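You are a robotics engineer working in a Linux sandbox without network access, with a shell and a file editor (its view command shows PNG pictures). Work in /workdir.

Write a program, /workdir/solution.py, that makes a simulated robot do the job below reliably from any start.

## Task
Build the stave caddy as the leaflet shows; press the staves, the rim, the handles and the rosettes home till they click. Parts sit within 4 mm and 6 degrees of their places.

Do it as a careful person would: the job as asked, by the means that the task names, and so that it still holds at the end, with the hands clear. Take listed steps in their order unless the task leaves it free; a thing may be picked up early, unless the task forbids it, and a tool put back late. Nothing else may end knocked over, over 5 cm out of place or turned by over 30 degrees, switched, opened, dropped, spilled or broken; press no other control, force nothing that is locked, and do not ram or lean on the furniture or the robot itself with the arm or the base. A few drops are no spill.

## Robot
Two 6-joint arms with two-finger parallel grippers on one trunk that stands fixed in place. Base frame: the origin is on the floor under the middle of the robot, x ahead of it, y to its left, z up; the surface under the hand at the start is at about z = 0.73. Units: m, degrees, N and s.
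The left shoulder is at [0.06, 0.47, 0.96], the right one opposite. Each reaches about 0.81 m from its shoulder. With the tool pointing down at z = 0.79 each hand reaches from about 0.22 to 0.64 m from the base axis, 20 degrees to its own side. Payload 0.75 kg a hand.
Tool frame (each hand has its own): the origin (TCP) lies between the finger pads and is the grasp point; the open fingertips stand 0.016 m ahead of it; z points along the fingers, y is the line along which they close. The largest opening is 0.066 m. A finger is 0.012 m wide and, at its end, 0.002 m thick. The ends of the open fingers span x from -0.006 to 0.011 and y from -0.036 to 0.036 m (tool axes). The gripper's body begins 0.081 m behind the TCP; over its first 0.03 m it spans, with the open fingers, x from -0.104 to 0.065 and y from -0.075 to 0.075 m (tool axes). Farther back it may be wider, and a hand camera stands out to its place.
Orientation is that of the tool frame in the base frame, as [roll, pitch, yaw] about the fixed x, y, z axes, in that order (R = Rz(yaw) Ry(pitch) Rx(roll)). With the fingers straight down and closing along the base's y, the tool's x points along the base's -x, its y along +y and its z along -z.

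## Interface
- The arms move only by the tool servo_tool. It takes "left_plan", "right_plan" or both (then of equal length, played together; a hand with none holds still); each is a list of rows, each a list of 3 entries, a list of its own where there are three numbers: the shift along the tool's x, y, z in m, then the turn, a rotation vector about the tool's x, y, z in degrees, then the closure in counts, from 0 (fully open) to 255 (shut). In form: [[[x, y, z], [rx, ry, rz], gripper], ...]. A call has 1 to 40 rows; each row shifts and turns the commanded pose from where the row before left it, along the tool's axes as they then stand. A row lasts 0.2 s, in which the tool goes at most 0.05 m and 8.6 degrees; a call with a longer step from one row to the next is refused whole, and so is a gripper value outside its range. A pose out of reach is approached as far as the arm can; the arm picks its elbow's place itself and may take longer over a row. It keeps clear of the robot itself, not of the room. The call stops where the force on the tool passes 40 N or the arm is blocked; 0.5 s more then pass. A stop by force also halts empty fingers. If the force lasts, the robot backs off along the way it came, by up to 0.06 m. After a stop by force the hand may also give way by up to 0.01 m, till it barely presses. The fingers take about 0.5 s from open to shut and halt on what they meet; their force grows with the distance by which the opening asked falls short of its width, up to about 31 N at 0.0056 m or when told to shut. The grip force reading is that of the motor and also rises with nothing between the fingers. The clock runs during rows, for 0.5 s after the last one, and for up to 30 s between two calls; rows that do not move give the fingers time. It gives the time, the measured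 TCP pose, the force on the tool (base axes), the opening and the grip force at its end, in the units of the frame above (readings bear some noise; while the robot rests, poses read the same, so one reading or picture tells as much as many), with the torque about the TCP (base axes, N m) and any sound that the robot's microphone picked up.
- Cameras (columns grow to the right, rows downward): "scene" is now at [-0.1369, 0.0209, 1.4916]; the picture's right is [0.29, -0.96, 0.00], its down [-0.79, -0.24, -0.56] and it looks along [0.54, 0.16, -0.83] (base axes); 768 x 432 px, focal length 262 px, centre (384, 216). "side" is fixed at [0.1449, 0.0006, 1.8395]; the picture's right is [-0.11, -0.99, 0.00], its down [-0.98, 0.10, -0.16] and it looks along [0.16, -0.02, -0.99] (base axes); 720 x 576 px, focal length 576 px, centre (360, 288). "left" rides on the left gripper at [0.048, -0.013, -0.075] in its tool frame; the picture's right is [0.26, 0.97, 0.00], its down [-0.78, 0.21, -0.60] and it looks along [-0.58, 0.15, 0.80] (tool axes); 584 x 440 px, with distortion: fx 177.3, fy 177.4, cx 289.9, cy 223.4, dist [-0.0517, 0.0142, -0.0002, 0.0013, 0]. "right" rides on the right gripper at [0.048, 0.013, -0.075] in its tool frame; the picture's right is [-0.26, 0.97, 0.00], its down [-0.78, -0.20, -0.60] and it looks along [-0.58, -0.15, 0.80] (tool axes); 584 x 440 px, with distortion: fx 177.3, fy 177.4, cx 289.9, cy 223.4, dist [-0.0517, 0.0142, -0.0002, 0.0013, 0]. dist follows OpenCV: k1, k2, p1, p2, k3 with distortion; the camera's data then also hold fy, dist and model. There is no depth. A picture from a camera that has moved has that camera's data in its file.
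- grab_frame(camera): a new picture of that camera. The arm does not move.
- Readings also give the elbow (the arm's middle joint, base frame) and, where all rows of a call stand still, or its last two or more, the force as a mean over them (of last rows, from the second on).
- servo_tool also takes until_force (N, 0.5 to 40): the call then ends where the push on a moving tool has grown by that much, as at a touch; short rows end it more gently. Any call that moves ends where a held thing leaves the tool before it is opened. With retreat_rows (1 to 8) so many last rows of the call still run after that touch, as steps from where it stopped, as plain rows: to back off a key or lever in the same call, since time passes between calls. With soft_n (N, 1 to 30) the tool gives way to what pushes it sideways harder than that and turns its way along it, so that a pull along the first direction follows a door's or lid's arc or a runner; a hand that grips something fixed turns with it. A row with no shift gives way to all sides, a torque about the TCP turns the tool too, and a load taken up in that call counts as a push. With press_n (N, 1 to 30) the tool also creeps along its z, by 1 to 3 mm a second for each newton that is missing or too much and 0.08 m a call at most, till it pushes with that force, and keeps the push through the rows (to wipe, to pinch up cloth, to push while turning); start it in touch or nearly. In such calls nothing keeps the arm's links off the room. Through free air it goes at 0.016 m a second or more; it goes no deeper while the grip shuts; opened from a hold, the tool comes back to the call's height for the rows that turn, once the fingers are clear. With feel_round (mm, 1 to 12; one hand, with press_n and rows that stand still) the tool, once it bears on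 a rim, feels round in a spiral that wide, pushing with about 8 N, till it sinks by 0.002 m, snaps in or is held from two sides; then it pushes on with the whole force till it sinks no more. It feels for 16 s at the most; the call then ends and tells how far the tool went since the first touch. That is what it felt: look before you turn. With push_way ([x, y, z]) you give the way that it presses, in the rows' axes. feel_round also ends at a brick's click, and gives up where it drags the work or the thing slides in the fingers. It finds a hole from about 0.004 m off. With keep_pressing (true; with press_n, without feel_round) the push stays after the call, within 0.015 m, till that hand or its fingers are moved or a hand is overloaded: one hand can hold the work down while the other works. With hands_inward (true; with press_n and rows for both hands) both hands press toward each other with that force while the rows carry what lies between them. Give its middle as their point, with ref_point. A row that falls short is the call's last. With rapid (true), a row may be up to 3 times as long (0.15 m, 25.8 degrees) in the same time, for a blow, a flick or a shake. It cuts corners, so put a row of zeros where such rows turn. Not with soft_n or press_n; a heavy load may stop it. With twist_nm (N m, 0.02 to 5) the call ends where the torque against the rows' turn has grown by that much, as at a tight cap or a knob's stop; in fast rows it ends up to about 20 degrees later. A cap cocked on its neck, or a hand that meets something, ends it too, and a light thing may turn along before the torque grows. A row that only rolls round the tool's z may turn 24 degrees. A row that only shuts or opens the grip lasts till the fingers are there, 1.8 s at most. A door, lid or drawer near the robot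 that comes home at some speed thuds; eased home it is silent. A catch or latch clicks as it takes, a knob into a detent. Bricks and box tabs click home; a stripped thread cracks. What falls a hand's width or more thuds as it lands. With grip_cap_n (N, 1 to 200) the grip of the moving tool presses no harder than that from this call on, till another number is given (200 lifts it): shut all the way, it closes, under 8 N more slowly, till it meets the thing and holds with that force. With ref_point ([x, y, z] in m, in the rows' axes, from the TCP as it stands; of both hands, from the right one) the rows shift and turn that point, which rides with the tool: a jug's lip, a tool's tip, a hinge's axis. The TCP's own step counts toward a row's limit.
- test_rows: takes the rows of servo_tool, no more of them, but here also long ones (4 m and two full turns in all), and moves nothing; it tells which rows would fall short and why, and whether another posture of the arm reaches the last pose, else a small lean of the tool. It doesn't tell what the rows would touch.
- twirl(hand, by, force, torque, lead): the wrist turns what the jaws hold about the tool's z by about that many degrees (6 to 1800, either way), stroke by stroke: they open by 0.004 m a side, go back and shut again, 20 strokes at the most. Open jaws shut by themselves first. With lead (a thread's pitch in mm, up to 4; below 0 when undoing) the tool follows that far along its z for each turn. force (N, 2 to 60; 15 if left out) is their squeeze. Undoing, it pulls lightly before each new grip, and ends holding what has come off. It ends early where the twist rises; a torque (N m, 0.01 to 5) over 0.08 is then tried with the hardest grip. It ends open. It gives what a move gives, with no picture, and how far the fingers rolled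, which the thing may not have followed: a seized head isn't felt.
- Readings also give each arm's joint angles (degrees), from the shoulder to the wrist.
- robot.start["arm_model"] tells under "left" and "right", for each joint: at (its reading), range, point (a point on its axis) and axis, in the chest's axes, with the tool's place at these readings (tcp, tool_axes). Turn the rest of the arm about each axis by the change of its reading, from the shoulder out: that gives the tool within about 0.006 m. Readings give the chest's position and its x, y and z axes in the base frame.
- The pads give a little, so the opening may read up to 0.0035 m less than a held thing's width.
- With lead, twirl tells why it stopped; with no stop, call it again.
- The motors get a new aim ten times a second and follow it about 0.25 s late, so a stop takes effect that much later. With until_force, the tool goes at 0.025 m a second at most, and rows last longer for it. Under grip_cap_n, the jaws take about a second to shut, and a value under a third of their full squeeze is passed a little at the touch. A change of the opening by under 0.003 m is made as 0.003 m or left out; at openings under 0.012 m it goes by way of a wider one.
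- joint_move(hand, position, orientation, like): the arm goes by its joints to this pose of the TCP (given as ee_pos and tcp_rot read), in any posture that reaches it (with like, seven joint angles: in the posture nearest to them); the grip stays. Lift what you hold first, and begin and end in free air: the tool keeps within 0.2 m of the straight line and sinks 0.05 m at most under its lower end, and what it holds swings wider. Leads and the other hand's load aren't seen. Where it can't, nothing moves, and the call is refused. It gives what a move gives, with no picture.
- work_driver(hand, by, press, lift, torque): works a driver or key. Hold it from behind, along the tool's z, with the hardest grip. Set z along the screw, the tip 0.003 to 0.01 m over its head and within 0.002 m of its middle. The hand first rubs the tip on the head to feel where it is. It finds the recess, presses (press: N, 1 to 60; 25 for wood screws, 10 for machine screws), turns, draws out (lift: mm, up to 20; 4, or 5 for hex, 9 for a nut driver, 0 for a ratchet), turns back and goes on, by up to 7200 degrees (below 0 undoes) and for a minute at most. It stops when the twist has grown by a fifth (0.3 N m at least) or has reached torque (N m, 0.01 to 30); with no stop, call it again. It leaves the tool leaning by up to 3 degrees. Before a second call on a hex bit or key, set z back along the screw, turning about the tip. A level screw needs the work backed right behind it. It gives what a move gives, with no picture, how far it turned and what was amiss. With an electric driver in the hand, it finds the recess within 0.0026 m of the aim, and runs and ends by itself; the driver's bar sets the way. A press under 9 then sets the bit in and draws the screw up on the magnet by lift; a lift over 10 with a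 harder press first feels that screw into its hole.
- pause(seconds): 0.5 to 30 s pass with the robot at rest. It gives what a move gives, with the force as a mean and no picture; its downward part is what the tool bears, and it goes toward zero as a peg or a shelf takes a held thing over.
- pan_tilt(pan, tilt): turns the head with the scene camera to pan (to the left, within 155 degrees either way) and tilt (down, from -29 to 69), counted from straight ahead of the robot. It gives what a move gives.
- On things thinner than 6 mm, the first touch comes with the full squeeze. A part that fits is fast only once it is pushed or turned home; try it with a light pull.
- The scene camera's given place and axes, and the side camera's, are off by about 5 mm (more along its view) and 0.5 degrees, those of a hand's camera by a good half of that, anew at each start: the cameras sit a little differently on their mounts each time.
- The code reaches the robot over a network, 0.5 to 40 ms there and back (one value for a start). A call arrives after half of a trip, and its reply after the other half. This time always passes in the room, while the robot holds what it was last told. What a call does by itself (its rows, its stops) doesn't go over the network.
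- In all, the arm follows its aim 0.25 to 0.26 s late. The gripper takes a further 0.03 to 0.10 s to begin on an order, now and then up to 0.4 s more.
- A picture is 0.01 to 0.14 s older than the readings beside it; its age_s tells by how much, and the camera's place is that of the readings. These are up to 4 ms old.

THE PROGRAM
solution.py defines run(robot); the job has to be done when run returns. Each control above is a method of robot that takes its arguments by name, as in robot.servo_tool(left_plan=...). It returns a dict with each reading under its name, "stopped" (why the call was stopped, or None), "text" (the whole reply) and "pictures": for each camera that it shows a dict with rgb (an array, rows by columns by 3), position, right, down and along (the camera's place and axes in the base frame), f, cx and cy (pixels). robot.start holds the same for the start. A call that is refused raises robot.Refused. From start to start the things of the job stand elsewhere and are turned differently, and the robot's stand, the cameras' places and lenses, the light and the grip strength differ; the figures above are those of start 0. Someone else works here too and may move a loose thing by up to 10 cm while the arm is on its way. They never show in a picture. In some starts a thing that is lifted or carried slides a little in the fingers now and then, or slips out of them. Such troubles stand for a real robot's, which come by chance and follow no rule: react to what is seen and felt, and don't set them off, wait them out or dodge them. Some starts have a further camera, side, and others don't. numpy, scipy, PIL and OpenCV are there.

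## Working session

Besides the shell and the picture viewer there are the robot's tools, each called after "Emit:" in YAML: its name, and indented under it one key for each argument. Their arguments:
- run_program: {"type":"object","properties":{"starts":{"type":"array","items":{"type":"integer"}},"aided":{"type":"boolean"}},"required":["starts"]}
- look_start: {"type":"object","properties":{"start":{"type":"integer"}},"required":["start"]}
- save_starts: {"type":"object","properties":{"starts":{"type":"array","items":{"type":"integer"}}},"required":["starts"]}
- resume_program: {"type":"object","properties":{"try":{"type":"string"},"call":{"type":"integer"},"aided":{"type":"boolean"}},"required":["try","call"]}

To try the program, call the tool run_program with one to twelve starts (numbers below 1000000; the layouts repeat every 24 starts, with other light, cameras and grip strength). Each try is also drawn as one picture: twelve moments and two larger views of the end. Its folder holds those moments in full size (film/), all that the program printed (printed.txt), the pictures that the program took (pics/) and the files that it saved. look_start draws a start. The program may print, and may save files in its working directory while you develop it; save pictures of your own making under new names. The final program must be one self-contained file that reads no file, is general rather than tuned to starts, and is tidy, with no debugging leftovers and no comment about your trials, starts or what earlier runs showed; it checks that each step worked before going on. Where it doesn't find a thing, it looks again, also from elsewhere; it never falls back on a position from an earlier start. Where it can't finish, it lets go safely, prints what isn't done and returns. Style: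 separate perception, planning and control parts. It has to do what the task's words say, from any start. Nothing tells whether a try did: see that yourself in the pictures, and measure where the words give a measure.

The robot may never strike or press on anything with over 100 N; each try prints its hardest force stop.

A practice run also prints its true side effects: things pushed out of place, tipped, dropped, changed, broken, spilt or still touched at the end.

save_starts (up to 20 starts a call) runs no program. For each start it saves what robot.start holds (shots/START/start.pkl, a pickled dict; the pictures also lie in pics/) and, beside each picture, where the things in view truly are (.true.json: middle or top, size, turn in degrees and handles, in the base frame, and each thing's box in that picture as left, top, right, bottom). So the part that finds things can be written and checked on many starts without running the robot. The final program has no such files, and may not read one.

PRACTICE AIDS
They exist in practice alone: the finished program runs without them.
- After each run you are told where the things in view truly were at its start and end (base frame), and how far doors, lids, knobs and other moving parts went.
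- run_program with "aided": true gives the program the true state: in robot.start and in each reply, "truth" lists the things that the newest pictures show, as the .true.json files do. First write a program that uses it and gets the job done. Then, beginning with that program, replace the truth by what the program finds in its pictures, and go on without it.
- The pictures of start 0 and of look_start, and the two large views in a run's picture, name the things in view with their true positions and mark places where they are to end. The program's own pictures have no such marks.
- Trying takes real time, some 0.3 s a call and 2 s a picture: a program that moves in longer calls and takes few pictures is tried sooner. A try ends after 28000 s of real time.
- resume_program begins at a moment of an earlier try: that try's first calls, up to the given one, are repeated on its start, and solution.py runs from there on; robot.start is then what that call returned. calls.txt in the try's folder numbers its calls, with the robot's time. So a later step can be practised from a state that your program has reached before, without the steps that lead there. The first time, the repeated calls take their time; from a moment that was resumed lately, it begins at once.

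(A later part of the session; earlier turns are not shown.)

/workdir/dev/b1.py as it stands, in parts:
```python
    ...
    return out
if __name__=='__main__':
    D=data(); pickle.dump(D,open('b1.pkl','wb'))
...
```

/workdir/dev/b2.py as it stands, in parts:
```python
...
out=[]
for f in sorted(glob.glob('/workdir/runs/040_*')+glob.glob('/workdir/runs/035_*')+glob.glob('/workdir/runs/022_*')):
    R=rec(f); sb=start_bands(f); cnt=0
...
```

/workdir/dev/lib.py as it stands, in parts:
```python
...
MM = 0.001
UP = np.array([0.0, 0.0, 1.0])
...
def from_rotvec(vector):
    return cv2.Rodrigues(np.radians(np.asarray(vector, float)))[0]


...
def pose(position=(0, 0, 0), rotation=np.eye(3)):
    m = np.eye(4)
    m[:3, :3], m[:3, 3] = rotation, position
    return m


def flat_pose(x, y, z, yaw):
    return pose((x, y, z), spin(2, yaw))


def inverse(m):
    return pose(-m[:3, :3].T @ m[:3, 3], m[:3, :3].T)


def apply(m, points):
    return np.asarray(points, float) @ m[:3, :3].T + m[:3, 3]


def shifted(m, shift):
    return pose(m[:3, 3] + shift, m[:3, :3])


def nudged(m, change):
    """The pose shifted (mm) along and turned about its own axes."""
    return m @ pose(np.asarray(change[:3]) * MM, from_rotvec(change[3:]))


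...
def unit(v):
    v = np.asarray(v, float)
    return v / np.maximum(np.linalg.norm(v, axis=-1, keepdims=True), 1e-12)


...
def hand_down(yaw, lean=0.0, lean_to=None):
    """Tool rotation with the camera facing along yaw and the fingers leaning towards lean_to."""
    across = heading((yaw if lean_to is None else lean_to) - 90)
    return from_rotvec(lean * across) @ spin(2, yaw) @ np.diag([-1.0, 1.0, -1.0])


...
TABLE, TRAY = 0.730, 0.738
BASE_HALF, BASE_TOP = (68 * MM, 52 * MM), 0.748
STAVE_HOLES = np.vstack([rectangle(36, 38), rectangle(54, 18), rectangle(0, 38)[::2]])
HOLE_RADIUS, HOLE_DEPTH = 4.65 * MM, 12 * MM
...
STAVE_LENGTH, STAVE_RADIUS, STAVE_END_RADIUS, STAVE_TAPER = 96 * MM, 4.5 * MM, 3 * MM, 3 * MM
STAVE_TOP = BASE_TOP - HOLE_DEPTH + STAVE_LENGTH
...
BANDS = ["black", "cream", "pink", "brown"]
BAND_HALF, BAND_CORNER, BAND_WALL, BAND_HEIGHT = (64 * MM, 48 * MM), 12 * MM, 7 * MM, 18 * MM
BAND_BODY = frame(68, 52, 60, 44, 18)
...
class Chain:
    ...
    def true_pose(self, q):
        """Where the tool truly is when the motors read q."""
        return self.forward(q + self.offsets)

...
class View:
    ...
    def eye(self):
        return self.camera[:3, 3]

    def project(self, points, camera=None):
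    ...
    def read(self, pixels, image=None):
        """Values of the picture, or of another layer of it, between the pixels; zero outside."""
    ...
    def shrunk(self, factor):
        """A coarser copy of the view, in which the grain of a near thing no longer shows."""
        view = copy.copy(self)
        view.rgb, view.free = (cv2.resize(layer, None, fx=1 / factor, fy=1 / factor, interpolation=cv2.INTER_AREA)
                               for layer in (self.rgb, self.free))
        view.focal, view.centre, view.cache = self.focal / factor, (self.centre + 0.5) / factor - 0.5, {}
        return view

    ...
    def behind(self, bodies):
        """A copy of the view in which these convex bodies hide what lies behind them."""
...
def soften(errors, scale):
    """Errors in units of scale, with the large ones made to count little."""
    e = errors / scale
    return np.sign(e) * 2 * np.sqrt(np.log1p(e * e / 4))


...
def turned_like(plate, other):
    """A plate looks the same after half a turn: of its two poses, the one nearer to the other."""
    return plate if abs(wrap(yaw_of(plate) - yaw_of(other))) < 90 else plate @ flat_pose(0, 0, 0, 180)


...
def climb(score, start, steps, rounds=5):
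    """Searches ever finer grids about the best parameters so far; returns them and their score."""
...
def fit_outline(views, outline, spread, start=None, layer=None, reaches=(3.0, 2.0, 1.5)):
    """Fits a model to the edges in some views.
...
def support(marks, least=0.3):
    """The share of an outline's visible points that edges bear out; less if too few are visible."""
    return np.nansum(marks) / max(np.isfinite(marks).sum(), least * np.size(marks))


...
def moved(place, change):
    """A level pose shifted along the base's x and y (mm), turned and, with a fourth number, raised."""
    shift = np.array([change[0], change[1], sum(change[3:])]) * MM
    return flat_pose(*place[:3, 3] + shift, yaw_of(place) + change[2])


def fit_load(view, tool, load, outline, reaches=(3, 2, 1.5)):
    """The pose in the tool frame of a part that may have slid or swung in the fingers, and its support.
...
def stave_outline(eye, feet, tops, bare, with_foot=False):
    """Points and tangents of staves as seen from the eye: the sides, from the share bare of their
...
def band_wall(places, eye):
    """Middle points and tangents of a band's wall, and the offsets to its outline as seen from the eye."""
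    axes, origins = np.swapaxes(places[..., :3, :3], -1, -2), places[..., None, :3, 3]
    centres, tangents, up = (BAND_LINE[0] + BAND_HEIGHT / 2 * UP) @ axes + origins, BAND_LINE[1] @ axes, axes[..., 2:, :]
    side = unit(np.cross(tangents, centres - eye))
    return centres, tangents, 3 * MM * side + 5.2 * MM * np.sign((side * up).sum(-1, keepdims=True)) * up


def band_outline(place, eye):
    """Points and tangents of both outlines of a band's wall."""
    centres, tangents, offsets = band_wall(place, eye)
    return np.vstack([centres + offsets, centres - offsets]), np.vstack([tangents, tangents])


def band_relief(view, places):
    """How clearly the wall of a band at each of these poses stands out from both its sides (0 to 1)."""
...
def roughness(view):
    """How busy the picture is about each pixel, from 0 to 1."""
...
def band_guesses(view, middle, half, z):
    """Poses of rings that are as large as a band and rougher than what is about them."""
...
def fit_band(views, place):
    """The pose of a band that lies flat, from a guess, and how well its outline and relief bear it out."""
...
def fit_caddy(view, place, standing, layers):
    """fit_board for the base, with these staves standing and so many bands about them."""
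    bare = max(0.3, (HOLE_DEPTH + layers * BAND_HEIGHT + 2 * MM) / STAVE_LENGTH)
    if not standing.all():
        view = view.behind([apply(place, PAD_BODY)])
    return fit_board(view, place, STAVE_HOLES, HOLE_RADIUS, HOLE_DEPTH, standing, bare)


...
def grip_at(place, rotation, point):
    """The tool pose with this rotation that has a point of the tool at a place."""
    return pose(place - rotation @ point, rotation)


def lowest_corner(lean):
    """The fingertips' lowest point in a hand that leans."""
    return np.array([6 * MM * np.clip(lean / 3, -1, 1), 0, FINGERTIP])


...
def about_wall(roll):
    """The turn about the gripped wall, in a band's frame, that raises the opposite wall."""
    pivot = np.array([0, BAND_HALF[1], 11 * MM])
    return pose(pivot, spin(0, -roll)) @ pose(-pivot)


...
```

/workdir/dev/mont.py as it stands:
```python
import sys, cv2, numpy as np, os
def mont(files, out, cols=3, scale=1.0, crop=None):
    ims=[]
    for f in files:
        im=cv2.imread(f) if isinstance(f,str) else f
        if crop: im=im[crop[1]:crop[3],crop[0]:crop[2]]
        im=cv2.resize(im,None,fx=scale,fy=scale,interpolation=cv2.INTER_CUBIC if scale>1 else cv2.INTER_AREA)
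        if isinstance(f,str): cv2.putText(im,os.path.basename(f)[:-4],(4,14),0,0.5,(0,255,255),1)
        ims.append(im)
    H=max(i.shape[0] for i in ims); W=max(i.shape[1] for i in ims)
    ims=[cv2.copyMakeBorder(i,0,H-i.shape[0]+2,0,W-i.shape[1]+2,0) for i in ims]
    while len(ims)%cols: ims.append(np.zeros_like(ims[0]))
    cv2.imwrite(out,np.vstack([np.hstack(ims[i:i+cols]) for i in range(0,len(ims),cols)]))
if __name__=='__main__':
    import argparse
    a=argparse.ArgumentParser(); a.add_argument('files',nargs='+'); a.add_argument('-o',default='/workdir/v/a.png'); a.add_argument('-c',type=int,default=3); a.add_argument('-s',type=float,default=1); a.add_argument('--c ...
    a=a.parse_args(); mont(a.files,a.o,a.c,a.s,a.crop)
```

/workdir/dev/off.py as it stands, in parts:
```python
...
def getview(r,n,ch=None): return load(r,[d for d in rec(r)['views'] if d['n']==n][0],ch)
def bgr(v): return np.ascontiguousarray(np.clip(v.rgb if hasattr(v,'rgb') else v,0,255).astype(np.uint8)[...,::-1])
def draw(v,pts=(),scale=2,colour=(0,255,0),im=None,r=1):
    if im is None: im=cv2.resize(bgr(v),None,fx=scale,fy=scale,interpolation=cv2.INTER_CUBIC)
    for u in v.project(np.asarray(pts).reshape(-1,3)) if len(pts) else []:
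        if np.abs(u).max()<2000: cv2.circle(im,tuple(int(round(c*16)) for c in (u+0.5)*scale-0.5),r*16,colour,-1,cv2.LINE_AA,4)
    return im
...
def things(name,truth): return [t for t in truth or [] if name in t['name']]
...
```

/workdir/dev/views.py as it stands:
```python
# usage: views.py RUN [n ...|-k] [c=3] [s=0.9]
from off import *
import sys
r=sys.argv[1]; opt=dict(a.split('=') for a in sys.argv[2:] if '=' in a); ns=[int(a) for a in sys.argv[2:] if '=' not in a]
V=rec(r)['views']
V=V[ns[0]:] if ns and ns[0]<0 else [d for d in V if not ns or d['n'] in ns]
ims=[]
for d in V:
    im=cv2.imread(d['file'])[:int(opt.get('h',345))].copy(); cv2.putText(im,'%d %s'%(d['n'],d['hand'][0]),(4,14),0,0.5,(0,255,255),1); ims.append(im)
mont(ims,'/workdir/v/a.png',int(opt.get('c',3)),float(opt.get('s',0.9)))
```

Emit:
resume_program:
  try: "040_start21"
  call: 404
  aided: true

```text
start 21: the program ran to its end; ended at 860 s after 101 calls; force stops 0; side effects: none; picture: runs/045_start21/film.png
truly, at the start (base frame, m): drilled caddy base middle [0.544, -0.046, 0.739], turned -64.0 degrees; lining pad middle [0.399, -0.43, 0.745], turned 2.0 degrees; plaited band middle [0.569, 0.152, 0.747], turned 76.0 degrees; plaited band middle [0.404, 0.354, 0.747], turned -89.0 degrees; plaited band middle [0.592, 0.326, 0.747], turned -154.0 degrees; plaited band middle [0.389, 0.193, 0.747], turned -12.0 degrees; wooden stave middle [0.585, -0.236, 0.786], turned -93.0 degrees; wooden stave middle [0.583, -0.285, 0.786], turned -93.0 degrees; wooden stave middle [0.58, -0.335, 0.786], turned -93.0 degrees; wooden stave middle [0.578, -0.385, 0.786], turned -93.0 degrees; wooden stave middle [0.576, -0.435, 0.786], turned -93.0 degrees; wooden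 stave middle [0.63, -0.238, 0.786], turned -93.0 degrees; wooden stave middle [0.628, -0.288, 0.786], turned -93.0 degrees; wooden stave middle [0.625, -0.338, 0.786], turned -93.0 degrees; wooden stave middle [0.623, -0.387, 0.786], turned -93.0 degrees; wooden stave middle [0.621, -0.437, 0.786], turned -93.0 degrees
truly, at the end (base frame, m): drilled caddy base middle [0.355, -0.011, 0.739], turned -7.0 degrees; lining pad middle [0.354, -0.011, 0.755], turned -7.0 degrees; plaited band middle [0.354, -0.011, 0.757], turned -6.0 degrees; plaited band middle [0.355, -0.011, 0.775], turned -6.0 degrees; plaited band middle [0.366, -0.012, 0.817], turned 175.0 degrees; plaited band middle [0.389, 0.194, 0.747], turned -12.0 degrees; wooden stave middle [0.395, 0.023, 0.784], turned -46.0 degrees; wooden stave middle [0.411, 0.001, 0.784], turned -24.0 degrees; wooden stave middle [0.359, 0.027, 0.784], turned -46.0 degrees; wooden stave middle [0.324, 0.031, 0.784], turned -41.0 degrees; wooden stave middle [0.407, -0.035, 0.784], turned -56.0 degrees; wooden stave middle [0.303, 0.014, 0.784], turned -38.0 degrees; wooden stave middle [0.386, -0.053, 0.784], turned -51.0 degrees; wooden stave middle [0.351, -0.048, 0.784], turned -47.0 degrees; wooden stave middle [0.299, -0.022, 0.784], turned -42.0 degrees; wooden stave middle [0.315, -0.044, 0.784], turned -34.0 degrees
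```

```bash
cd /workdir/runs; grep -v "caddy\|band on\|band again" 045*/log.txt | cut -c1-150 | tail -80
```

```text
[415] band grip [574.   145.47 738.  ] 0.0 0.783 0.0 [18.  48.  21.1]
[422] reached [-0.91  1.02 -1.41]
[423] band play 0.008
[427] load [-3.04  0.81 -3.94  2.58  1.28 -0.08] [0.52 0.84]
[427] ERR (0, 0, 0)
[434]    true [-3.6  -3.47 14.  ] yaw 0.0 tilt 8 base [0.355, -0.011] w 0.0081
[435] stage [-1.27 -3.39 -0.06]
[436]    true [-1.5  -4.21  2.  ] yaw 0.0 tilt 8 base [0.355, -0.011] w 0.0081
[437] stage [ 1.36  0.56 -2.97]
[438]    true [ 1.11 -0.87 -1.  ] yaw 0.0 tilt 7 base [0.355, -0.011] w 0.0084
[439] stage [ -1.99   1.25 -16.39]
[440]    true [ -1.24   1.86 -13.  ] yaw 0.0 tilt 2 base [0.355, -0.011] w 0.0081
[444] TRUTH True True 
[444] checkpoint band
[448] band grip [410.3  348.22 738.  ] 0.0 0.825 0.0 [-18.   48.   21.1]
[453] reached [ 0.03  1.46 -0.51]
[454] band play 0.008
[458] load [-2.09  1.97 15.61  5.29  4.25  1.02] [0.58 0.68]
[458] ERR (3, 3, 0)
[461]    true [-0.37 -2.98 28.  ] yaw 1.0 tilt 15 base [0.355, -0.011] w 0.0081
[462] stage [-1.58 -2.69 -0.81]
[463]    true [ 0.63 -3.1  13.  ] yaw 1.0 tilt 15 base [0.355, -0.011] w 0.0081
[464] stage [ 2.7   2.27 -0.93]
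[465]    true [ 4.34  2.49 14.  ] yaw 1.0 tilt 14 base [0.355, -0.011] w 0.0081
[466] stage [ -0.26  -0.25 -11.02]
[467]    true [  0.   0. -66.] yaw 1.0 tilt 0 base [0.355, -0.011] w 0.0081
[471] TRUTH True True 
[471] checkpoint band
[475] band grip [598.66 319.43 738.  ] 0.0 0.827 0.0 [-18.   48.   21.1]
[481] reached [-0.78  1.62 -0.57]
[482] band play 0.008
[486] load [ 4.06  0.32  2.26 -1.68  4.36 -0.59] [0.62 0.63]
[486] ERR (-3, -3, 0)
[493]    true [-16.35 -10.08  27.  ] yaw 0.0 tilt 7 base [0.355, -0.011] w 0.0081
[494] stage [-2.85 -2.92 -1.67]
[495]    true [-14.12  -8.34   7.  ] yaw 0.0 tilt 7 base [0.355, -0.011] w 0.0081
[496] stage [ 0.55  0.78 -1.4 ]
[497]    true [-10.66  -4.74   7.  ] yaw 0.0 tilt 7 base [0.355, -0.011] w 0.0081
[498] stage [ -0.57  -0.05 -11.97]
[499]    true [-11.41  -2.63  -1.  ] yaw 2.0 tilt 3 base [0.355, -0.011] w 0.0081
[505] TRUTH False False [([0.366, -0.012, 0.817], 175.0, 22)]
[505] checkpoint hung
[505] END
```

```bash
cd /workdir/dev; cat > h5.py <<'E'
from off import *
r='045_start21'; ims=[]
for n,gx,yaw in ((427,18,180),(458,-18,0),(486,-18,0)):
    v=getview(r,n); T=v.chain.true_pose(v.joints)
    grip=grip_at(np.array([gx,48,4.5])*MM,hand_down(yaw,0),lowest_corner(0))
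    load=inverse(about_wall(4.4)@grip)
    im=draw(v,band_outline(T@load,v.eye)[0],1.5)
    L,b=fit_load(v.shrunk(2),T,load,band_outline,(3,2,2))
    im=draw(v,band_outline(T@L,v.eye)[0],1.5,(0,0,255),im)
    ims.append(im[:520])
mont(ims,'/workdir/v/a.png',2,1)
E
python h5.py
```

```text
(no output)
```

View /workdir/v/a.png

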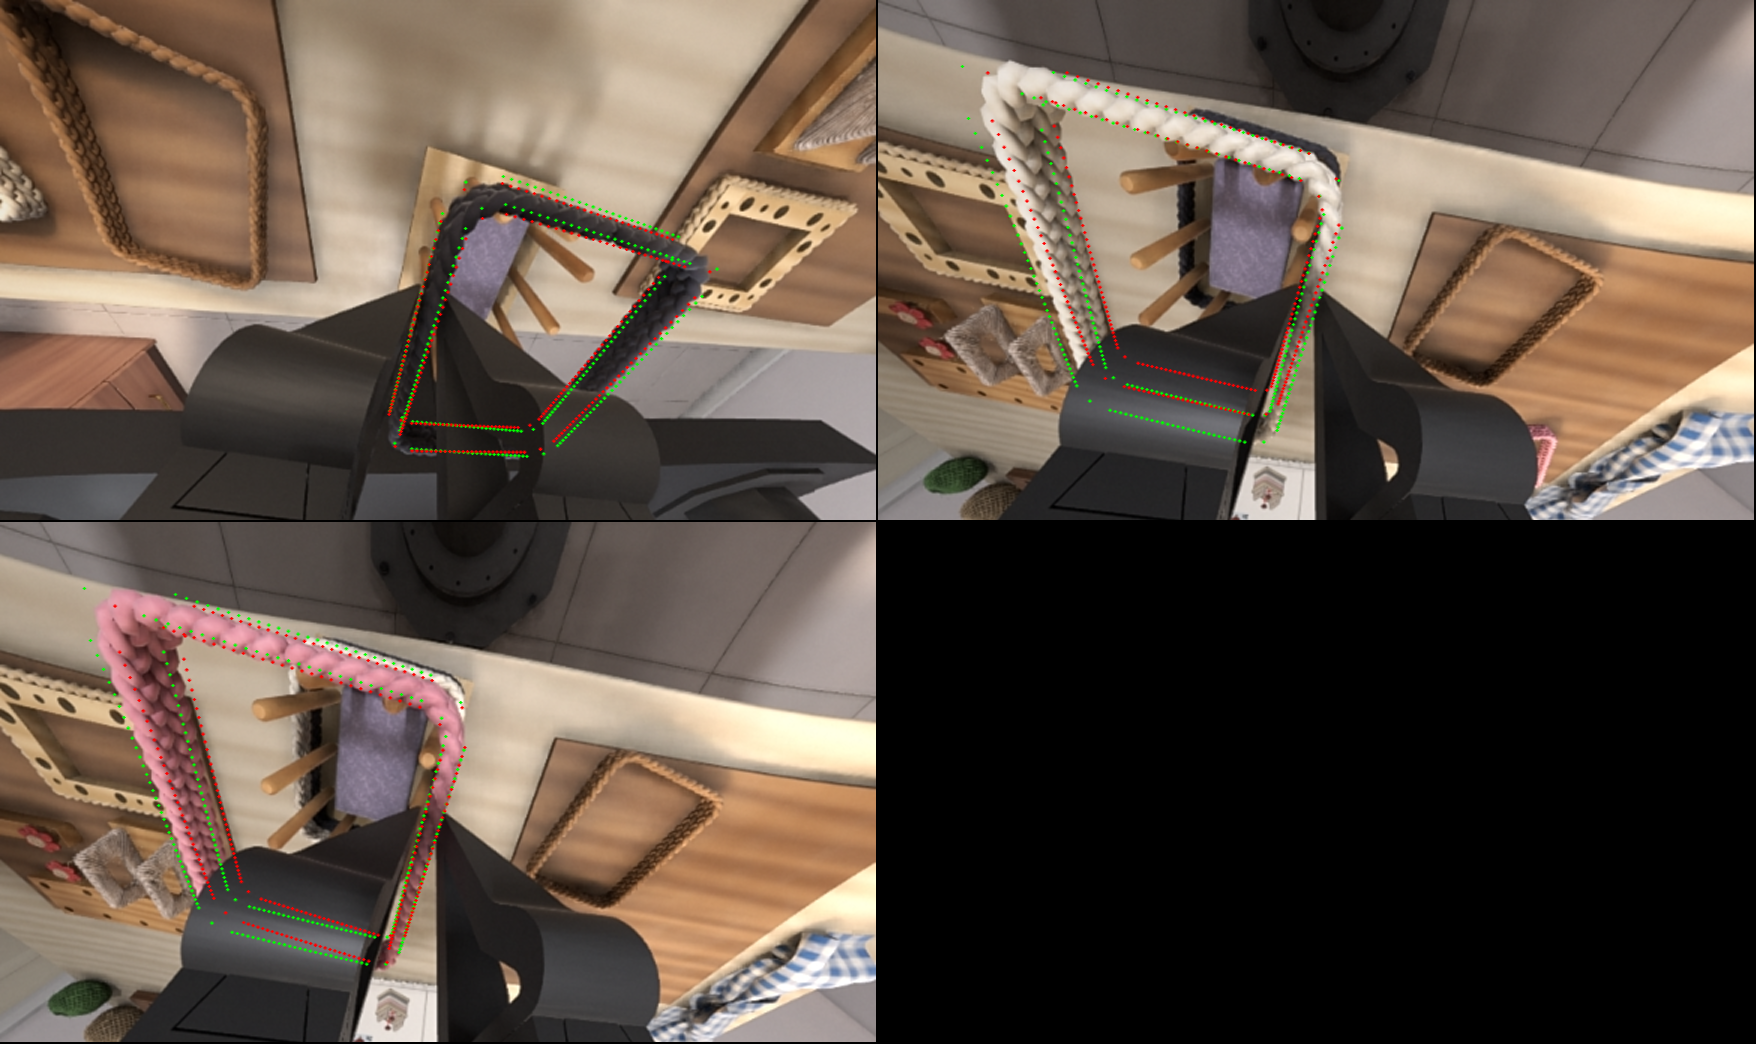

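```bash
cd /workdir/dev; grep "caddy\|band again" ../runs/045*/log.txt | cut -c1-170; python views.py 045 461 463 493 497 c=2 s=1.2
```

```text
[417] band again [-0.78  0.52  0.  ] 0.719
[427] caddy [-1.07 -0.87  0.  ] 0.248 [0.74] [0.3  0.97 0.2  0.   0.   0.15 0.   0.   1.   0.3 ]
[444] caddy [-0.32 -0.32  0.  ] 0.201 [0.83] [0.87 0.77 0.79 0.77 0.86 0.85 0.95 0.76 0.84 0.8 ]
[450] band again [-0.11 -0.14  0.  ] 0.845
[458] caddy [0.56 0.26 0.  ] -0.033 [0.84] [0.   0.77 0.87 0.86 0.   0.45 0.98 0.15 0.49 0.9 ]
[471] caddy [ 2.43 -3.59  0.  ] -0.03 [0.85] [0.83 0.95 0.81 0.89 0.77 0.98 0.95 0.7  0.72 0.88]
[477] band again [ 0.24 -0.13  0.  ] 0.775
[486] caddy [-0.05  0.28  0.  ] 0.035 [0.7  0.69 0.24 0.17] [0.   0.84 0.89 0.76 0.   0.43 0.43 0.   0.2  0.91]
[503] caddy [-2.7   2.86  0.  ] -0.004 [0.7  0.7  0.13 0.26 0.19 0.26 0.29 0.12] [0.86 0.55 0.8  0.7  0.69 0.44 0.45 0.87 0.78 0.88]
[505] caddy [0.13 0.06 0.  ] -0.02 [0.75] [0.94 0.77 0.9  0.91 0.77 0.31 0.42 0.65 0.78 1.  ]
```

View /workdir/v/a.png

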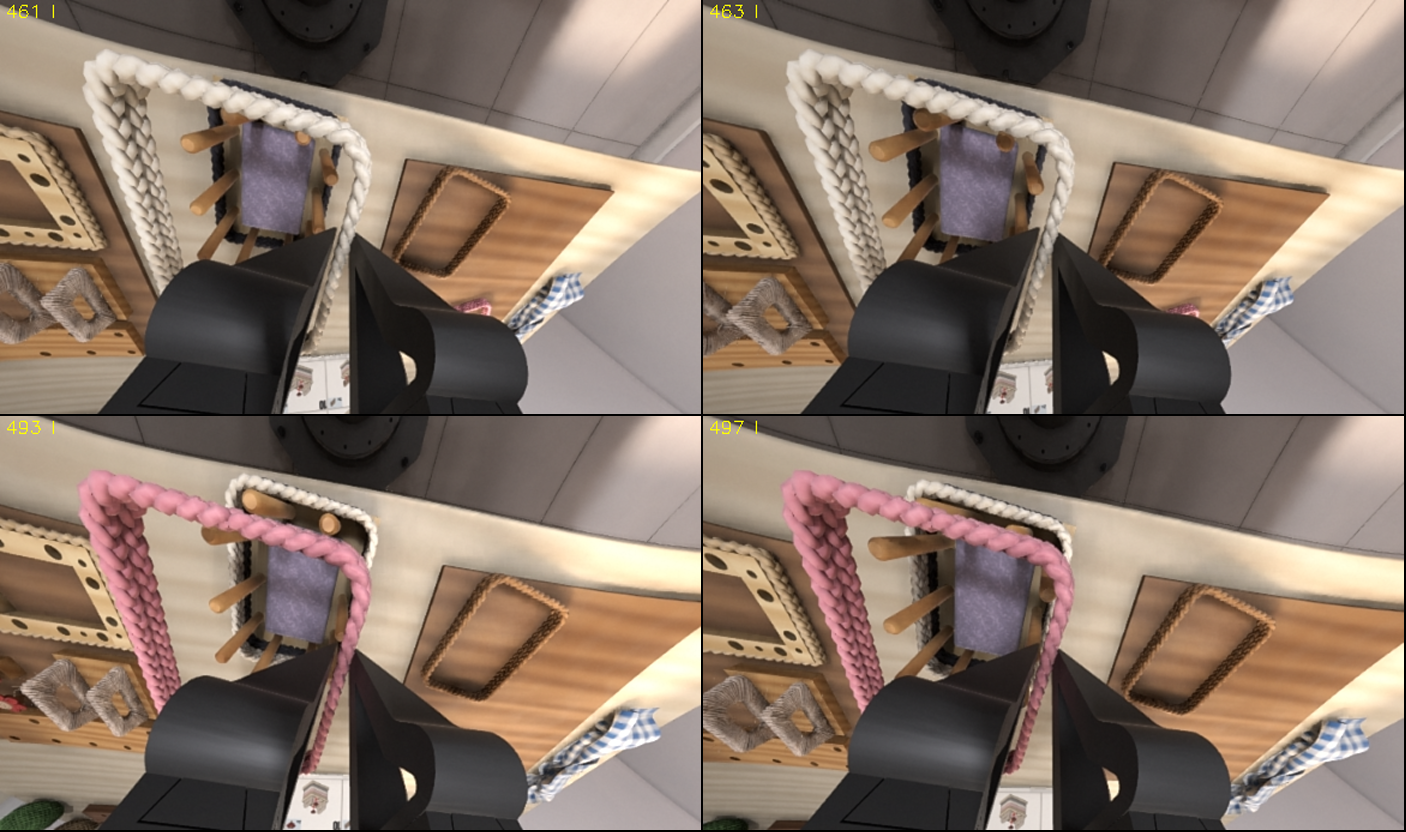

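```bash
cd /workdir/dev; cat > h6.py <<'E'
from off import *
import re,sys
for f in sorted(glob.glob('/workdir/runs/045_*')+glob.glob('/workdir/runs/044_*')+glob.glob('/workdir/runs/043_*')):
    log=open(f+'/log.txt').read(); row=[]
    for m in re.finditer(r'\[(\d+)\] band again',log):
        n=int(m.group(1)); v=getview(f,n); T=v.chain.true_pose(v.joints)
        t=min(things('band',v.truth),key=lambda t:np.linalg.norm(t['centre'][:2]-T[:2,3]))
        cands=[fit_band([v.shrunk(2)],g) for g in band_guesses(v.shrunk(2),T[:2,3],0.12,TRAY)]
        if not cands: continue
        P,b=min(cands,key=lambda c:np.linalg.norm(c[0][:2,3]-t['centre'][:2]))
        s=v.shrunk(2)
        c,mk=fit_outline([s],lambda c,eye:band_outline(moved(P,c),eye),(3,3,1.5,4),reaches=(3,2,1.5,1.5))
        c2,b2=climb(lambda tr:band_relief(s,np.array([moved(P,x) for x in tr])),np.zeros(4),(2,2,1,3),7)
        row.append('%.1f/%.1f'%(c[3],c2[3]))
    print(f[-11:],row)
E
python h6.py
```

```text
/043_start0 []
/043_start1 []
043_start12 ['3.0/5.3', '-4.4/-2.5', '-2.2/-0.9', '-2.0/-1.2']
043_start16 ['-1.6/-3.8', '-0.3/1.7', '-0.0/2.6', '0.0/1.7', '-0.2/4.2']
043_start18 []
/043_start2 ['-1.4/-2.8']
043_start22 ['-2.6/-4.7', '-2.4/-4.5']
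/043_start3 ['-0.0/-2.8', '0.2/-2.8', '-3.5/3.2', '1.0/-2.8', '-5.6/-0.5', '3.1/0.2']
/043_start4 ['-1.8/-4.1']
/043_start7 ['0.1/-2.0', '-1.1/-4.3']
044_start21 []
045_start21 ['0.6/3.0', '1.6/3.2']
```

```bash
cd /workdir/dev; cat > hb.py <<'E'
# data set of held bands
from off import *
import re
def data():
    if os.path.exists('hb.pkl'): return pickle.load(open('hb.pkl','rb'))
    D=[]
    for f in sorted(glob.glob('/workdir/runs/04[03-9]_*')+glob.glob('/workdir/runs/035_*')):
        log=open(f+'/log.txt').read()
        for m in re.finditer(r'band grip \[[^\n]*\[([^\n]*?)\]\n(?:(?!band grip).)*?(?:closed ([\d.]+)|reached) \[(.*?)\](?:(?!band grip).)*?\[(\d+)\] (?:held band|load) ',log,re.S):
            try:
                g=np.array(m.group(1).split(),float); miss=np.array(m.group(3).split(),float); n=int(m.group(4)); v=getview(f,n)
                lean=float(m.group(0).split('\n')[0].split('] ')[1].split()[2])
            except Exception as e: print(f,e); continue
            if not things('base',v.truth): continue
            yaw=0 if g[0]<0 else 180; cands=[grip_at(np.array([18*np.sign(g[0]),48,4.5])*MM,hand_down(yaw,l),lowest_corner(l)*[.5,0,1]) for l in (lean,-lean)]
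            grip=min(cands,key=lambda c:np.linalg.norm(c[:3,3]/MM-g))@pose(miss*MM*[1,0,1])
            sq=min(v.width/0.007,1); droop=np.degrees(np.arctan(max(v.width-0.007,0)/0.013))
            load=inverse(about_wall(droop)@grip); T=v.chain.true_pose(v.joints)
            b=things('base',v.truth)[0]
            on=[t for t in things('band',v.truth) if np.linalg.norm(np.subtract(t['centre'],b['centre'])[:2])<0.06]
            if not on: continue
            t=max(on,key=lambda t:t['centre'][2]); layers=len(on)-1
            if t['centre'][2]<0.84: continue
            P=turned_like(flat_pose(*(T@load)[:2,3],BASE_TOP,b['yaw']),T@load)
            for _ in range(2): P,bk,e=fit_caddy(v.behind([apply(T@pose((0,0,0))@np.diag([1,sq,1,1])@load,x) for x in BAND_BODY]),P,np.ones(10,bool),layers)
            bare=max(0.3,(HOLE_DEPTH+layers*BAND_HEIGHT+2*MM)/STAVE_LENGTH); Q=shifted(P,0.084*UP)
            def outline(c,eye):
                X=nudged(Q,c); return [a.reshape(-1,3) for a in stave_outline(eye,apply(X,STAVE_HOLES-STAVE_LENGTH*UP),apply(X,STAVE_HOLES),bare)]
            c6,m6=fit_outline([v],outline,(10,10,5,1,1,10)); Q=nudged(Q,c6)
            if support(m6)<0.55: continue
            B=turned_like(flat_pose(*b['centre'][:2],STAVE_TOP,b['yaw']),Q)
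            centre=apply(inverse(T)@Q@inverse(B),t['centre'])
            v.cache={}; v.truth=None; v.rgb=v.rgb.astype(np.uint8); v.free=v.free.astype(np.uint8)
            D.append(dict(name=f[14:]+' %d'%n,v=v,T=T,load=load,sq=sq,centre=centre,colour=BANDS[layers],tilt=t['tilt']))
    pickle.dump(D,open('hb.pkl','wb')); return D
D=data()
for d in D: d['v'].rgb=d['v'].rgb.astype(np.float32); d['v'].free=d['v'].free.astype(np.float32)
if __name__=='__main__':
    for d in D: print(d['name'],d['colour'],'%.2f'%d['sq'],(d['centre']-apply(d['load'],0.009*UP))/MM,d['tilt'])
    ims=[]
    for d in D[::len(D)//8][:9]:
        ims.append(cv2.morphologyEx(bgr(d['v']),cv2.MORPH_CLOSE,cv2.getStructuringElement(cv2.MORPH_ELLIPSE,(9,9)))[:300,40:520])
    mont(ims,'/workdir/v/a.png',3,1)
E
rm -f hb.pkl; python hb.py
```

```text
/workdir/runs/035_start5 could not convert string to float: ']'
/workdir/runs/040_start13 could not convert string to float: '0.41]'
/workdir/runs/043_start16 could not convert string to float: '0.72]'
/workdir/runs/043_start22 could not convert string to float: '-2.45]'
/workdir/runs/043_start3 could not convert string to float: '-0.05]'
/workdir/runs/043_start3 could not convert string to float: '-4.72]'
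035_start11 529 black 0.89 [-0.14 -0.07 -2.29] 1
035_start5 504 black 0.90 [-0.02 -0.51 -2.43] 1
035_start5 587 pink 0.90 [0.78 0.17 1.57] 3
035_start5 617 brown 0.90 [ 1.   -0.02 -3.78] 2
040_start12 436 black 0.86 [-1.19 -0.02 -0.34] 1
040_start13 459 black 0.89 [-1.06  0.23  6.37] 3
040_start15 379 black 0.89 [ 1.15  4.04 -0.72] 0
040_start19 393 black 0.87 [-0.13 -0.48 -1.18] 0
040_start19 456 cream 0.87 [4.87 0.23 0.78] 1
040_start19 505 pink 0.93 [-0.99  0.58 -1.55] 1
040_start19 535 brown 0.87 [ 0.04  0.08 -4.26] 1
040_start20 464 black 0.89 [ 1.01 -0.35 -3.14] 0
040_start20 541 cream 0.86 [-1.4  -0.3   1.33] 0
040_start20 573 pink 0.86 [-0.32 -0.6  -1.93] 0
040_start20 604 brown 0.86 [-0.73 -0.28 -1.38] 1
040_start21 426 black 0.89 [-0.24 -0.02 -0.79] 0
040_start21 461 cream 0.89 [-6.05  0.4   1.31] 1
043_start12 458 black 0.89 [0.11 2.58 2.09] 1
043_start12 490 cream 0.89 [0.13 2.06 3.61] 1
043_start12 516 pink 0.89 [-1.16  2.18  1.61] 0
043_start12 544 brown 0.89 [-0.7   2.17  0.57] 0
043_start16 519 black 0.86 [-0.69 -0.27 -2.77] 1
043_start16 550 cream 0.86 [-0.87  0.35  2.81] 3
043_start16 575 pink 0.86 [-0.62  0.12 -1.76] 0
043_start2 409 black 0.86 [-0.06 -0.76 -1.15] 0
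043_start3 434 cream 0.86 [-0.33  1.   -1.89] 2
043_start3 522 brown 0.86 [-0.35 -0.06 -0.5 ] 1
043_start4 467 black 0.87 [0.17 0.38 0.62] 0
043_start7 399 black 0.87 [-1.59 -0.73  1.31] 0
043_start7 428 cream 0.90 [0.58 0.48 0.44] 1
045_start21 458 cream 1.00 [-0.33 -0.21 -0.47] 1
045_start21 486 pink 1.00 [-2.46  0.06 -3.32] 1
```

View /workdir/v/a.png

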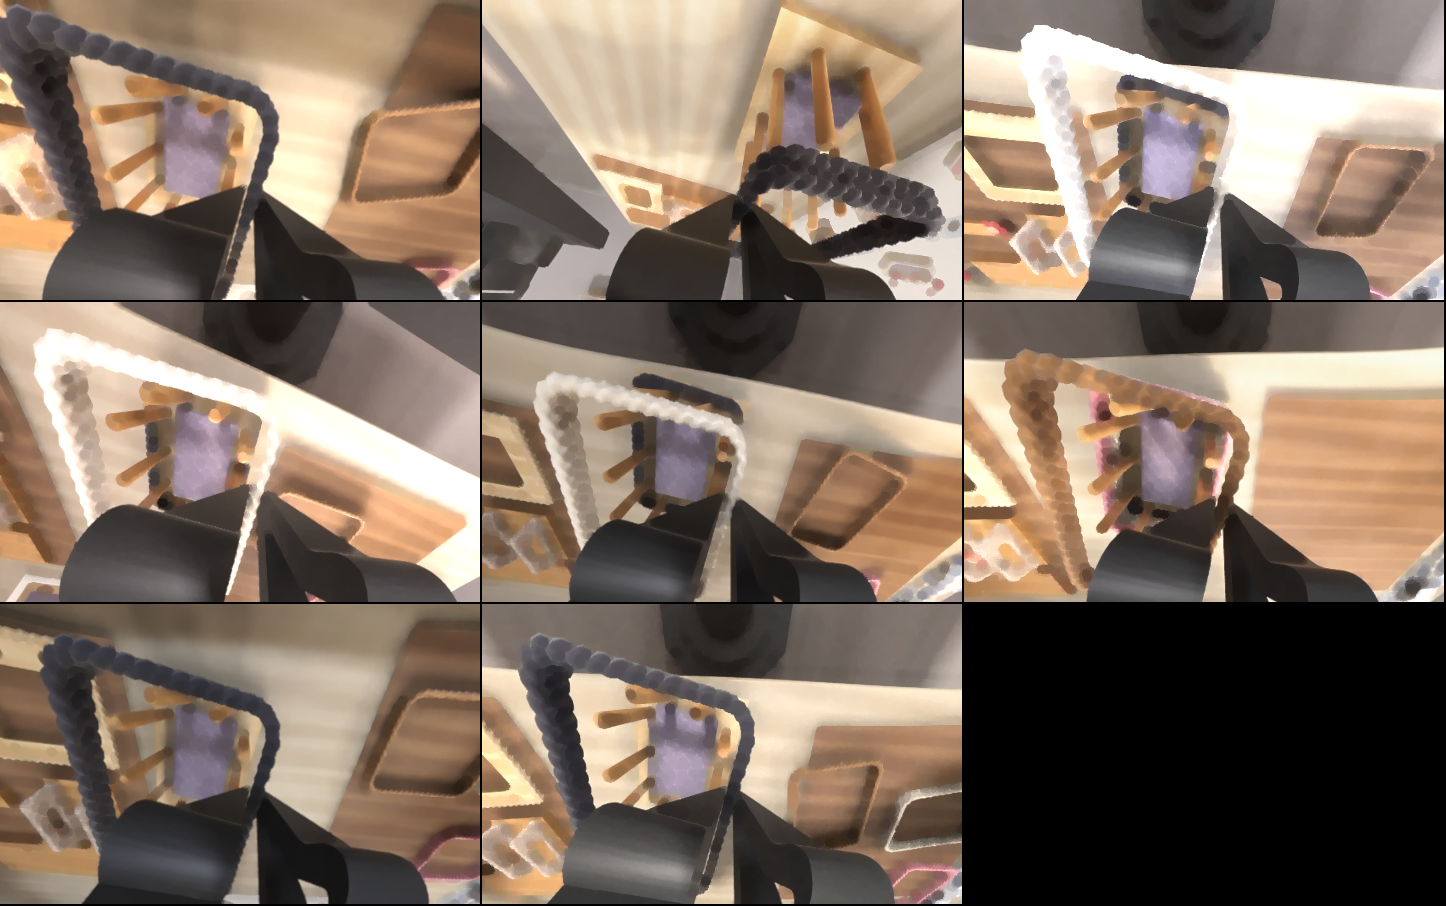

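```bash
cd /workdir/dev; cat > h7.py <<'E'
from hb import *
import sys
def feats(v,blur,wr,wc):
    light=cv2.GaussianBlur(np.log(v.rgb+25),(0,0),blur); grey=light.mean(2,keepdims=True)
    return np.dstack([0.6*grey+wc*(light-grey),wr*cv2.GaussianBlur(roughness(v),(0,0),1.5)]).astype(np.float32)
def score(v,F,places,d_in,d_out,win,c0):
    centres,tangents,offsets=band_wall(places,v.eye)
    n=unit(np.cross(tangents,np.cross(offsets,tangents)))
    px=v.project(np.array([[centres+s*(offsets+d*MM*n) for s in (1,-1)] for d in (-d_in,d_out)]))
    L=v.read(px,F); shown=(v.read(px,v.free)>0.99).all(0)
    diff=ndimage.uniform_filter1d((L[0]-L[1])*shown[...,None],win,axis=-2,mode='wrap')
    c=np.linalg.norm(diff,axis=-1)
    return (shown*c/(c+c0)).sum((0,-1))/np.maximum(shown.sum((0,-1)),0.6*shown.shape[-1])
def poses(d,tr):
    tr=np.atleast_2d(tr); R=Rotation.from_rotvec(np.column_stack([tr[:,3],tr[:,2],0*tr[:,0]]),degrees=True).as_matrix()
    M=np.tile(np.eye(4),(len(tr),1,1)); M[:,:3,:3]=R; M[:,0,3]=tr[:,0]*MM; M[:,2,3]=tr[:,1]*MM
    return d['T']@M@np.diag([1,d['sq'],1,1])@d['load'], M
def fit(d,blur=1.0,wr=0.5,wc=1.5,d_in=1.5,d_out=1.5,win=5,c0=0.15,pr=0.004):
    v=d['v']; F=feats(v,blur,wr,wc); S=np.array([2,2.5,2.5,1.5])
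    def f(tr): return score(v,F,poses(d,tr)[0],d_in,d_out,win,c0)-pr*(soften(tr/S,1)**2).sum(1)
    tr=np.array(list(itertools.product(np.arange(-8,8.1,1.6),(-3,0,3,6),range(-15,16,3),[0])),float)
    best,s=climb(f,tr[f(tr).argmax()],(1,2,2,1),5)
    return best,s,(apply(poses(d,best)[1][0]@d['load'],0.009*UP)-d['centre'])/MM
if __name__=='__main__':
    for kw in eval(sys.argv[1]):
        t=time.time(); R=[fit(d,**kw) for d in D]; E=np.array([r[2] for r in R])
        print(kw,'mean',E.mean(0),'sd',E.std(0),'max',np.abs(E).max(0),'score',np.percentile([r[1] for r in R],[0,50]),'%.2f'%((time.time()-t)/len(D)))
    if len(sys.argv)>2:
        for d,r in zip(D,R): print(d['name'],d['colour'],r[0].round(1),'%.2f'%r[1],r[2].round(1),d['tilt'])
E
python h7.py "[{},dict(wr=0),dict(wr=1),dict(d_in=2.2,d_out=2.2),dict(d_in=1,d_out=1),dict(pr=0.01),dict(c0=0.3),dict(win=9),{}]" v
```

```text
{} mean [ 0.32 -0.19  1.48] sd [1.44 1.01 3.02] max [ 7.69  3.62 10.15] score [0.61 0.7 ] 0.09
{'wr': 0} mean [ 0.04 -0.2   1.53] sd [0.55 1.01 2.93] max [1.35 3.62 8.43] score [0.59 0.7 ] 0.07
{'wr': 1} mean [ 0.46 -0.19  1.49] sd [1.46 1.03 3.04] max [ 7.71  3.86 10.24] score [0.65 0.71] 0.08
{'d_in': 2.2, 'd_out': 2.2} mean [ 0.16 -0.18  2.  ] sd [1.48 0.96 2.2 ] max [7.86 3.47 7.  ] score [0.65 0.74] 0.06
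{'d_in': 1, 'd_out': 1} mean [ 0.15 -0.16  1.05] sd [0.66 1.02 2.95] max [ 2.34  3.92 10.07] score [0.53 0.63] 0.05
{'pr': 0.01} mean [ 0.31 -0.2   1.54] sd [1.4  0.96 2.54] max [7.65 3.38 6.97] score [0.6  0.69] 0.06
{'c0': 0.3} mean [ 0.28 -0.21  1.39] sd [1.44 1.04 3.12] max [7.65 3.86 9.99] score [0.45 0.56] 0.06
{'win': 9} mean [ 0.35 -0.2   1.67] sd [1.42 1.02 3.  ] max [7.69 3.82 8.43] score [0.59 0.69] 0.05
{} mean [ 0.32 -0.19  1.48] sd [1.44 1.01 3.02] max [ 7.69  3.62 10.15] score [0.61 0.7 ] 0.05
035_start11 529 black [-0.7 -1.5 -0.1 -0.7] 0.81 [-0.6  0.2  1.3] 1
035_start5 504 black [-0.5  0.9  0.   0.1] 0.74 [-0.4  0.5  3.4] 1
035_start5 587 pink [-0.   1.6  3.  -1.7] 0.66 [-0.1  0.2  2.4] 3
035_start5 617 brown [ 0.2 -0.5 -2.6 -1. ] 0.67 [-1.3  0.2  3.3] 2
040_start12 436 black [-0.  -0.6  0.4 -0.2] 0.83 [ 1.4  0.1 -0.3] 1
040_start13 459 black [ 0.6  8.4 -2.5 -1.4] 0.75 [0.7 0.3 2.5] 3
040_start15 379 black [ 0.9  3.7  1.6 -1. ] 0.73 [ 0.4 -3.6  5.6] 0
040_start19 393 black [-0.6  0.5 -0.3  0.1] 0.79 [-0.5  0.4  1.7] 0
040_start19 456 cream [ 5.1  1.  -0.6 -1.4] 0.66 [0.1 0.1 1.2] 1
040_start19 505 pink [-0.4 -0.7  0.5  1.6] 0.70 [ 0.7 -1.   2.3] 1
040_start19 535 brown [-0.2  0.1  2.6 -1.8] 0.70 [0.3 0.3 6.7] 1
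040_start20 464 black [-0.  -0.9  0.6 -0.4] 0.80 [-0.9  0.4  2.1] 0
040_start20 541 cream [-1.2 -0.6 -1.1 -1. ] 0.68 [-0.1  0.5 -1.5] 0
040_start20 573 pink [ 0.1 -3.4 -1.2 -0.8] 0.71 [ 0.2  0.8 -1.2] 0
040_start20 604 brown [-0.5 -3.  -1.3  0. ] 0.75 [ 0.   0.3 -2. ] 1
040_start21 426 black [-0.1  1.7 -0.7  0.7] 0.77 [-0.  -0.1  2.8] 0
040_start21 461 cream [ 1.6  2.8  0.2 -1.6] 0.61 [ 7.7 -0.1  2.9] 1
043_start12 458 black [-0.   3.4 -1.1 -2.8] 0.69 [-0.4 -2.   3.3] 1
043_start12 490 cream [ 0.8 -5.4 -0.8  1. ] 0.61 [  0.5  -2.2 -10.2] 1
043_start12 516 pink [-0.   1.6 -0.6 -2.5] 0.64 [ 1.  -1.6  1.9] 0
043_start12 544 brown [-0.2  1.6 -1.5 -2.2] 0.65 [ 0.1 -1.7  2.4] 0
043_start16 519 black [-0.6 -1.6 -0.4  0.2] 0.82 [-0.   0.2  0.8] 1
043_start16 550 cream [-0.9  1.5  3.8 -1.2] 0.66 [ 0.8 -0.1  0.8] 3
043_start16 575 pink [ 0.2 -3.  -2.4 -0.3] 0.64 [ 0.3 -0.  -1.7] 0
043_start2 409 black [-0.6 -1.9 -1.4 -0.3] 0.80 [-0.8  0.8 -1. ] 0
043_start3 434 cream [ 0.2 -1.3  0.1 -0.9] 0.73 [ 0.6 -0.8  1.4] 2
043_start3 522 brown [ 0.2  0.8 -1.1 -0.7] 0.67 [0.4 0.2 1.5] 1
043_start4 467 black [ 0.1  0.8 -0.2 -0.8] 0.80 [-0.1 -0.2  0.8] 0
043_start7 399 black [-1.3  1.3 -1.3 -0.4] 0.78 [ 0.   0.8 -0.1] 0
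043_start7 428 cream [ 0.5  2.6 -1.9 -0.8] 0.64 [-0.5 -0.3  2.3] 1
045_start21 458 cream [-0.4  3.6  2.  -1.7] 0.62 [0.5 0.7 6.1] 1
045_start21 486 pink [-2.5  0.9  0.1 -1.9] 0.66 [-0.   0.5  5.9] 1
```

```bash
cd /workdir/dev; cat > h8.py <<'E'
from h7 import *
def fit2(d,wg=0.6,wc=1.5,d_in=1.5,d_out=1.5,win=5,c0=0.15,pr=0.004,S=(2,2.5,2.5,1.5),blur=1.0,zs=(-3,0,3,6),shrink=0.0,pre=None):
    v=d['v']; rgb=v.rgb if pre is None else cv2.medianBlur(v.rgb.astype(np.uint8),pre).astype(np.float32)
    light=cv2.GaussianBlur(np.log(rgb+25),(0,0),blur); grey=light.mean(2,keepdims=True); F=(wg*grey+wc*(light-grey)).astype(np.float32); S=np.array(S)
    d=dict(d,sq=d['sq']-shrink)
    def f(tr): return score(v,F,poses(d,tr)[0],d_in,d_out,win,c0)-pr*(soften(tr/S,1)**2).sum(1)
    tr=np.array(list(itertools.product(np.arange(-8,8.1,1.6),zs,range(-15,16,3),[0])),float)
    best,s=climb(f,tr[f(tr).argmax()],(1,2,2,1),5)
    return best,s,(apply(poses(d,best)[1][0]@d['load'],0.009*UP)-d['centre'])/MM
for kw in eval(sys.argv[1]):
    t=time.time(); R=[fit2(d,**kw) for d in D]; E=np.array([r[2] for r in R])
    print(kw,'mean',E.mean(0),'sd',E.std(0),'max',np.abs(E).max(0),'score',np.percentile([r[1] for r in R],[0,50]),'pitch sd %.1f'%np.std([r[0][2] for r in R]))
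if len(sys.argv)>2:
    for d,r in zip(D,R): print(d['name'],d['colour'],r[0].round(1),'%.2f'%r[1],r[2].round(1),d['tilt'])
E
python h8.py "[{},dict(wg=0.2,wc=3),dict(wg=0.3,wc=4),dict(wg=0,wc=4),dict(wg=0.3,wc=4,shrink=0.02),dict(wg=0.3,wc=4,pr=0.01),dict(wg=0.3,wc=4,S=(3,1.5,2,0.7),pr=0.008),dict(wg=0.3,wc=4,S=(3,1.5,2,0.7),pr=0.008,shrink=0.015),dict(wg=0.3,wc=4,S=(3,1.5,2,0.7),pr=0.008,d_in=2.2,d_out=2.2),dict(wg=0.3,wc=4,S=(3,1.5,2,0.7),pr=0.008,d_in=1,d_out=1),dict(wg=0.3,wc=4,S=(3,1.5,2,0.7),pr=0.008,pre=5),dict(wg=0.3,wc=4,S=(3,1.5,2,0.01),pr=0.008,c0=0.3)]"
```

```text
{} mean [ 0.04 -0.2   1.53] sd [0.55 1.01 2.93] max [1.35 3.62 8.43] score [0.59 0.7 ] pitch sd 1.8
{'wg': 0.2, 'wc': 3} mean [ 0.11 -0.28  1.03] sd [0.6  1.1  3.49] max [ 1.67  4.25 14.8 ] score [0.5 0.7] pitch sd 1.9
{'wg': 0.3, 'wc': 4} mean [ 0.12 -0.29  1.3 ] sd [0.59 1.12 3.63] max [ 1.54  4.28 14.8 ] score [0.57 0.75] pitch sd 1.8
{'wg': 0, 'wc': 4} mean [ 0.14 -0.33  1.73] sd [0.62 1.13 2.  ] max [1.54 4.46 5.85] score [0.51 0.71] pitch sd 1.6
{'wg': 0.3, 'wc': 4, 'shrink': 0.02} mean [ 0.31 -0.37  0.17] sd [1.35 1.07 2.08] max [7.26 4.41 5.27] score [0.58 0.76] pitch sd 1.3
{'wg': 0.3, 'wc': 4, 'pr': 0.01} mean [ 0.31 -0.24  1.15] sd [1.38 0.93 2.49] max [7.38 2.88 9.28] score [0.56 0.74] pitch sd 0.8
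{'wg': 0.3, 'wc': 4, 'S': (3, 1.5, 2, 0.7), 'pr': 0.008} mean [ 0.08 -0.3   1.53] sd [0.56 0.98 2.12] max [1.59 3.24 6.07] score [0.55 0.73] pitch sd 0.8
{'wg': 0.3, 'wc': 4, 'S': (3, 1.5, 2, 0.7), 'pr': 0.008, 'shrink': 0.015} mean [ 0.33 -0.35  0.68] sd [1.38 1.   1.57] max [7.46 3.7  3.63] score [0.56 0.74] pitch sd 0.7
{'wg': 0.3, 'wc': 4, 'S': (3, 1.5, 2, 0.7), 'pr': 0.008, 'd_in': 2.2, 'd_out': 2.2} mean [ 0.03 -0.33  1.37] sd [0.57 1.   2.37] max [1.5  3.51 8.11] score [0.61 0.76] pitch sd 0.7
{'wg': 0.3, 'wc': 4, 'S': (3, 1.5, 2, 0.7), 'pr': 0.008, 'd_in': 1, 'd_out': 1} mean [ 0.33 -0.28  1.53] sd [1.38 0.96 2.05] max [7.32 3.09 5.54] score [0.48 0.68] pitch sd 1.2
{'wg': 0.3, 'wc': 4, 'S': (3, 1.5, 2, 0.7), 'pr': 0.008, 'pre': 5} mean [ 0.06 -0.28  1.32] sd [0.54 0.95 2.57] max [1.09 3.14 9.73] score [0.54 0.73] pitch sd 0.8
{'wg': 0.3, 'wc': 4, 'S': (3, 1.5, 2, 0.01), 'pr': 0.008, 'c0': 0.3} mean [ 0.35 -0.39  2.05] sd [1.38 1.07 1.94] max [7.32 4.04 5.96] score [0.4  0.59] pitch sd 1.1
```

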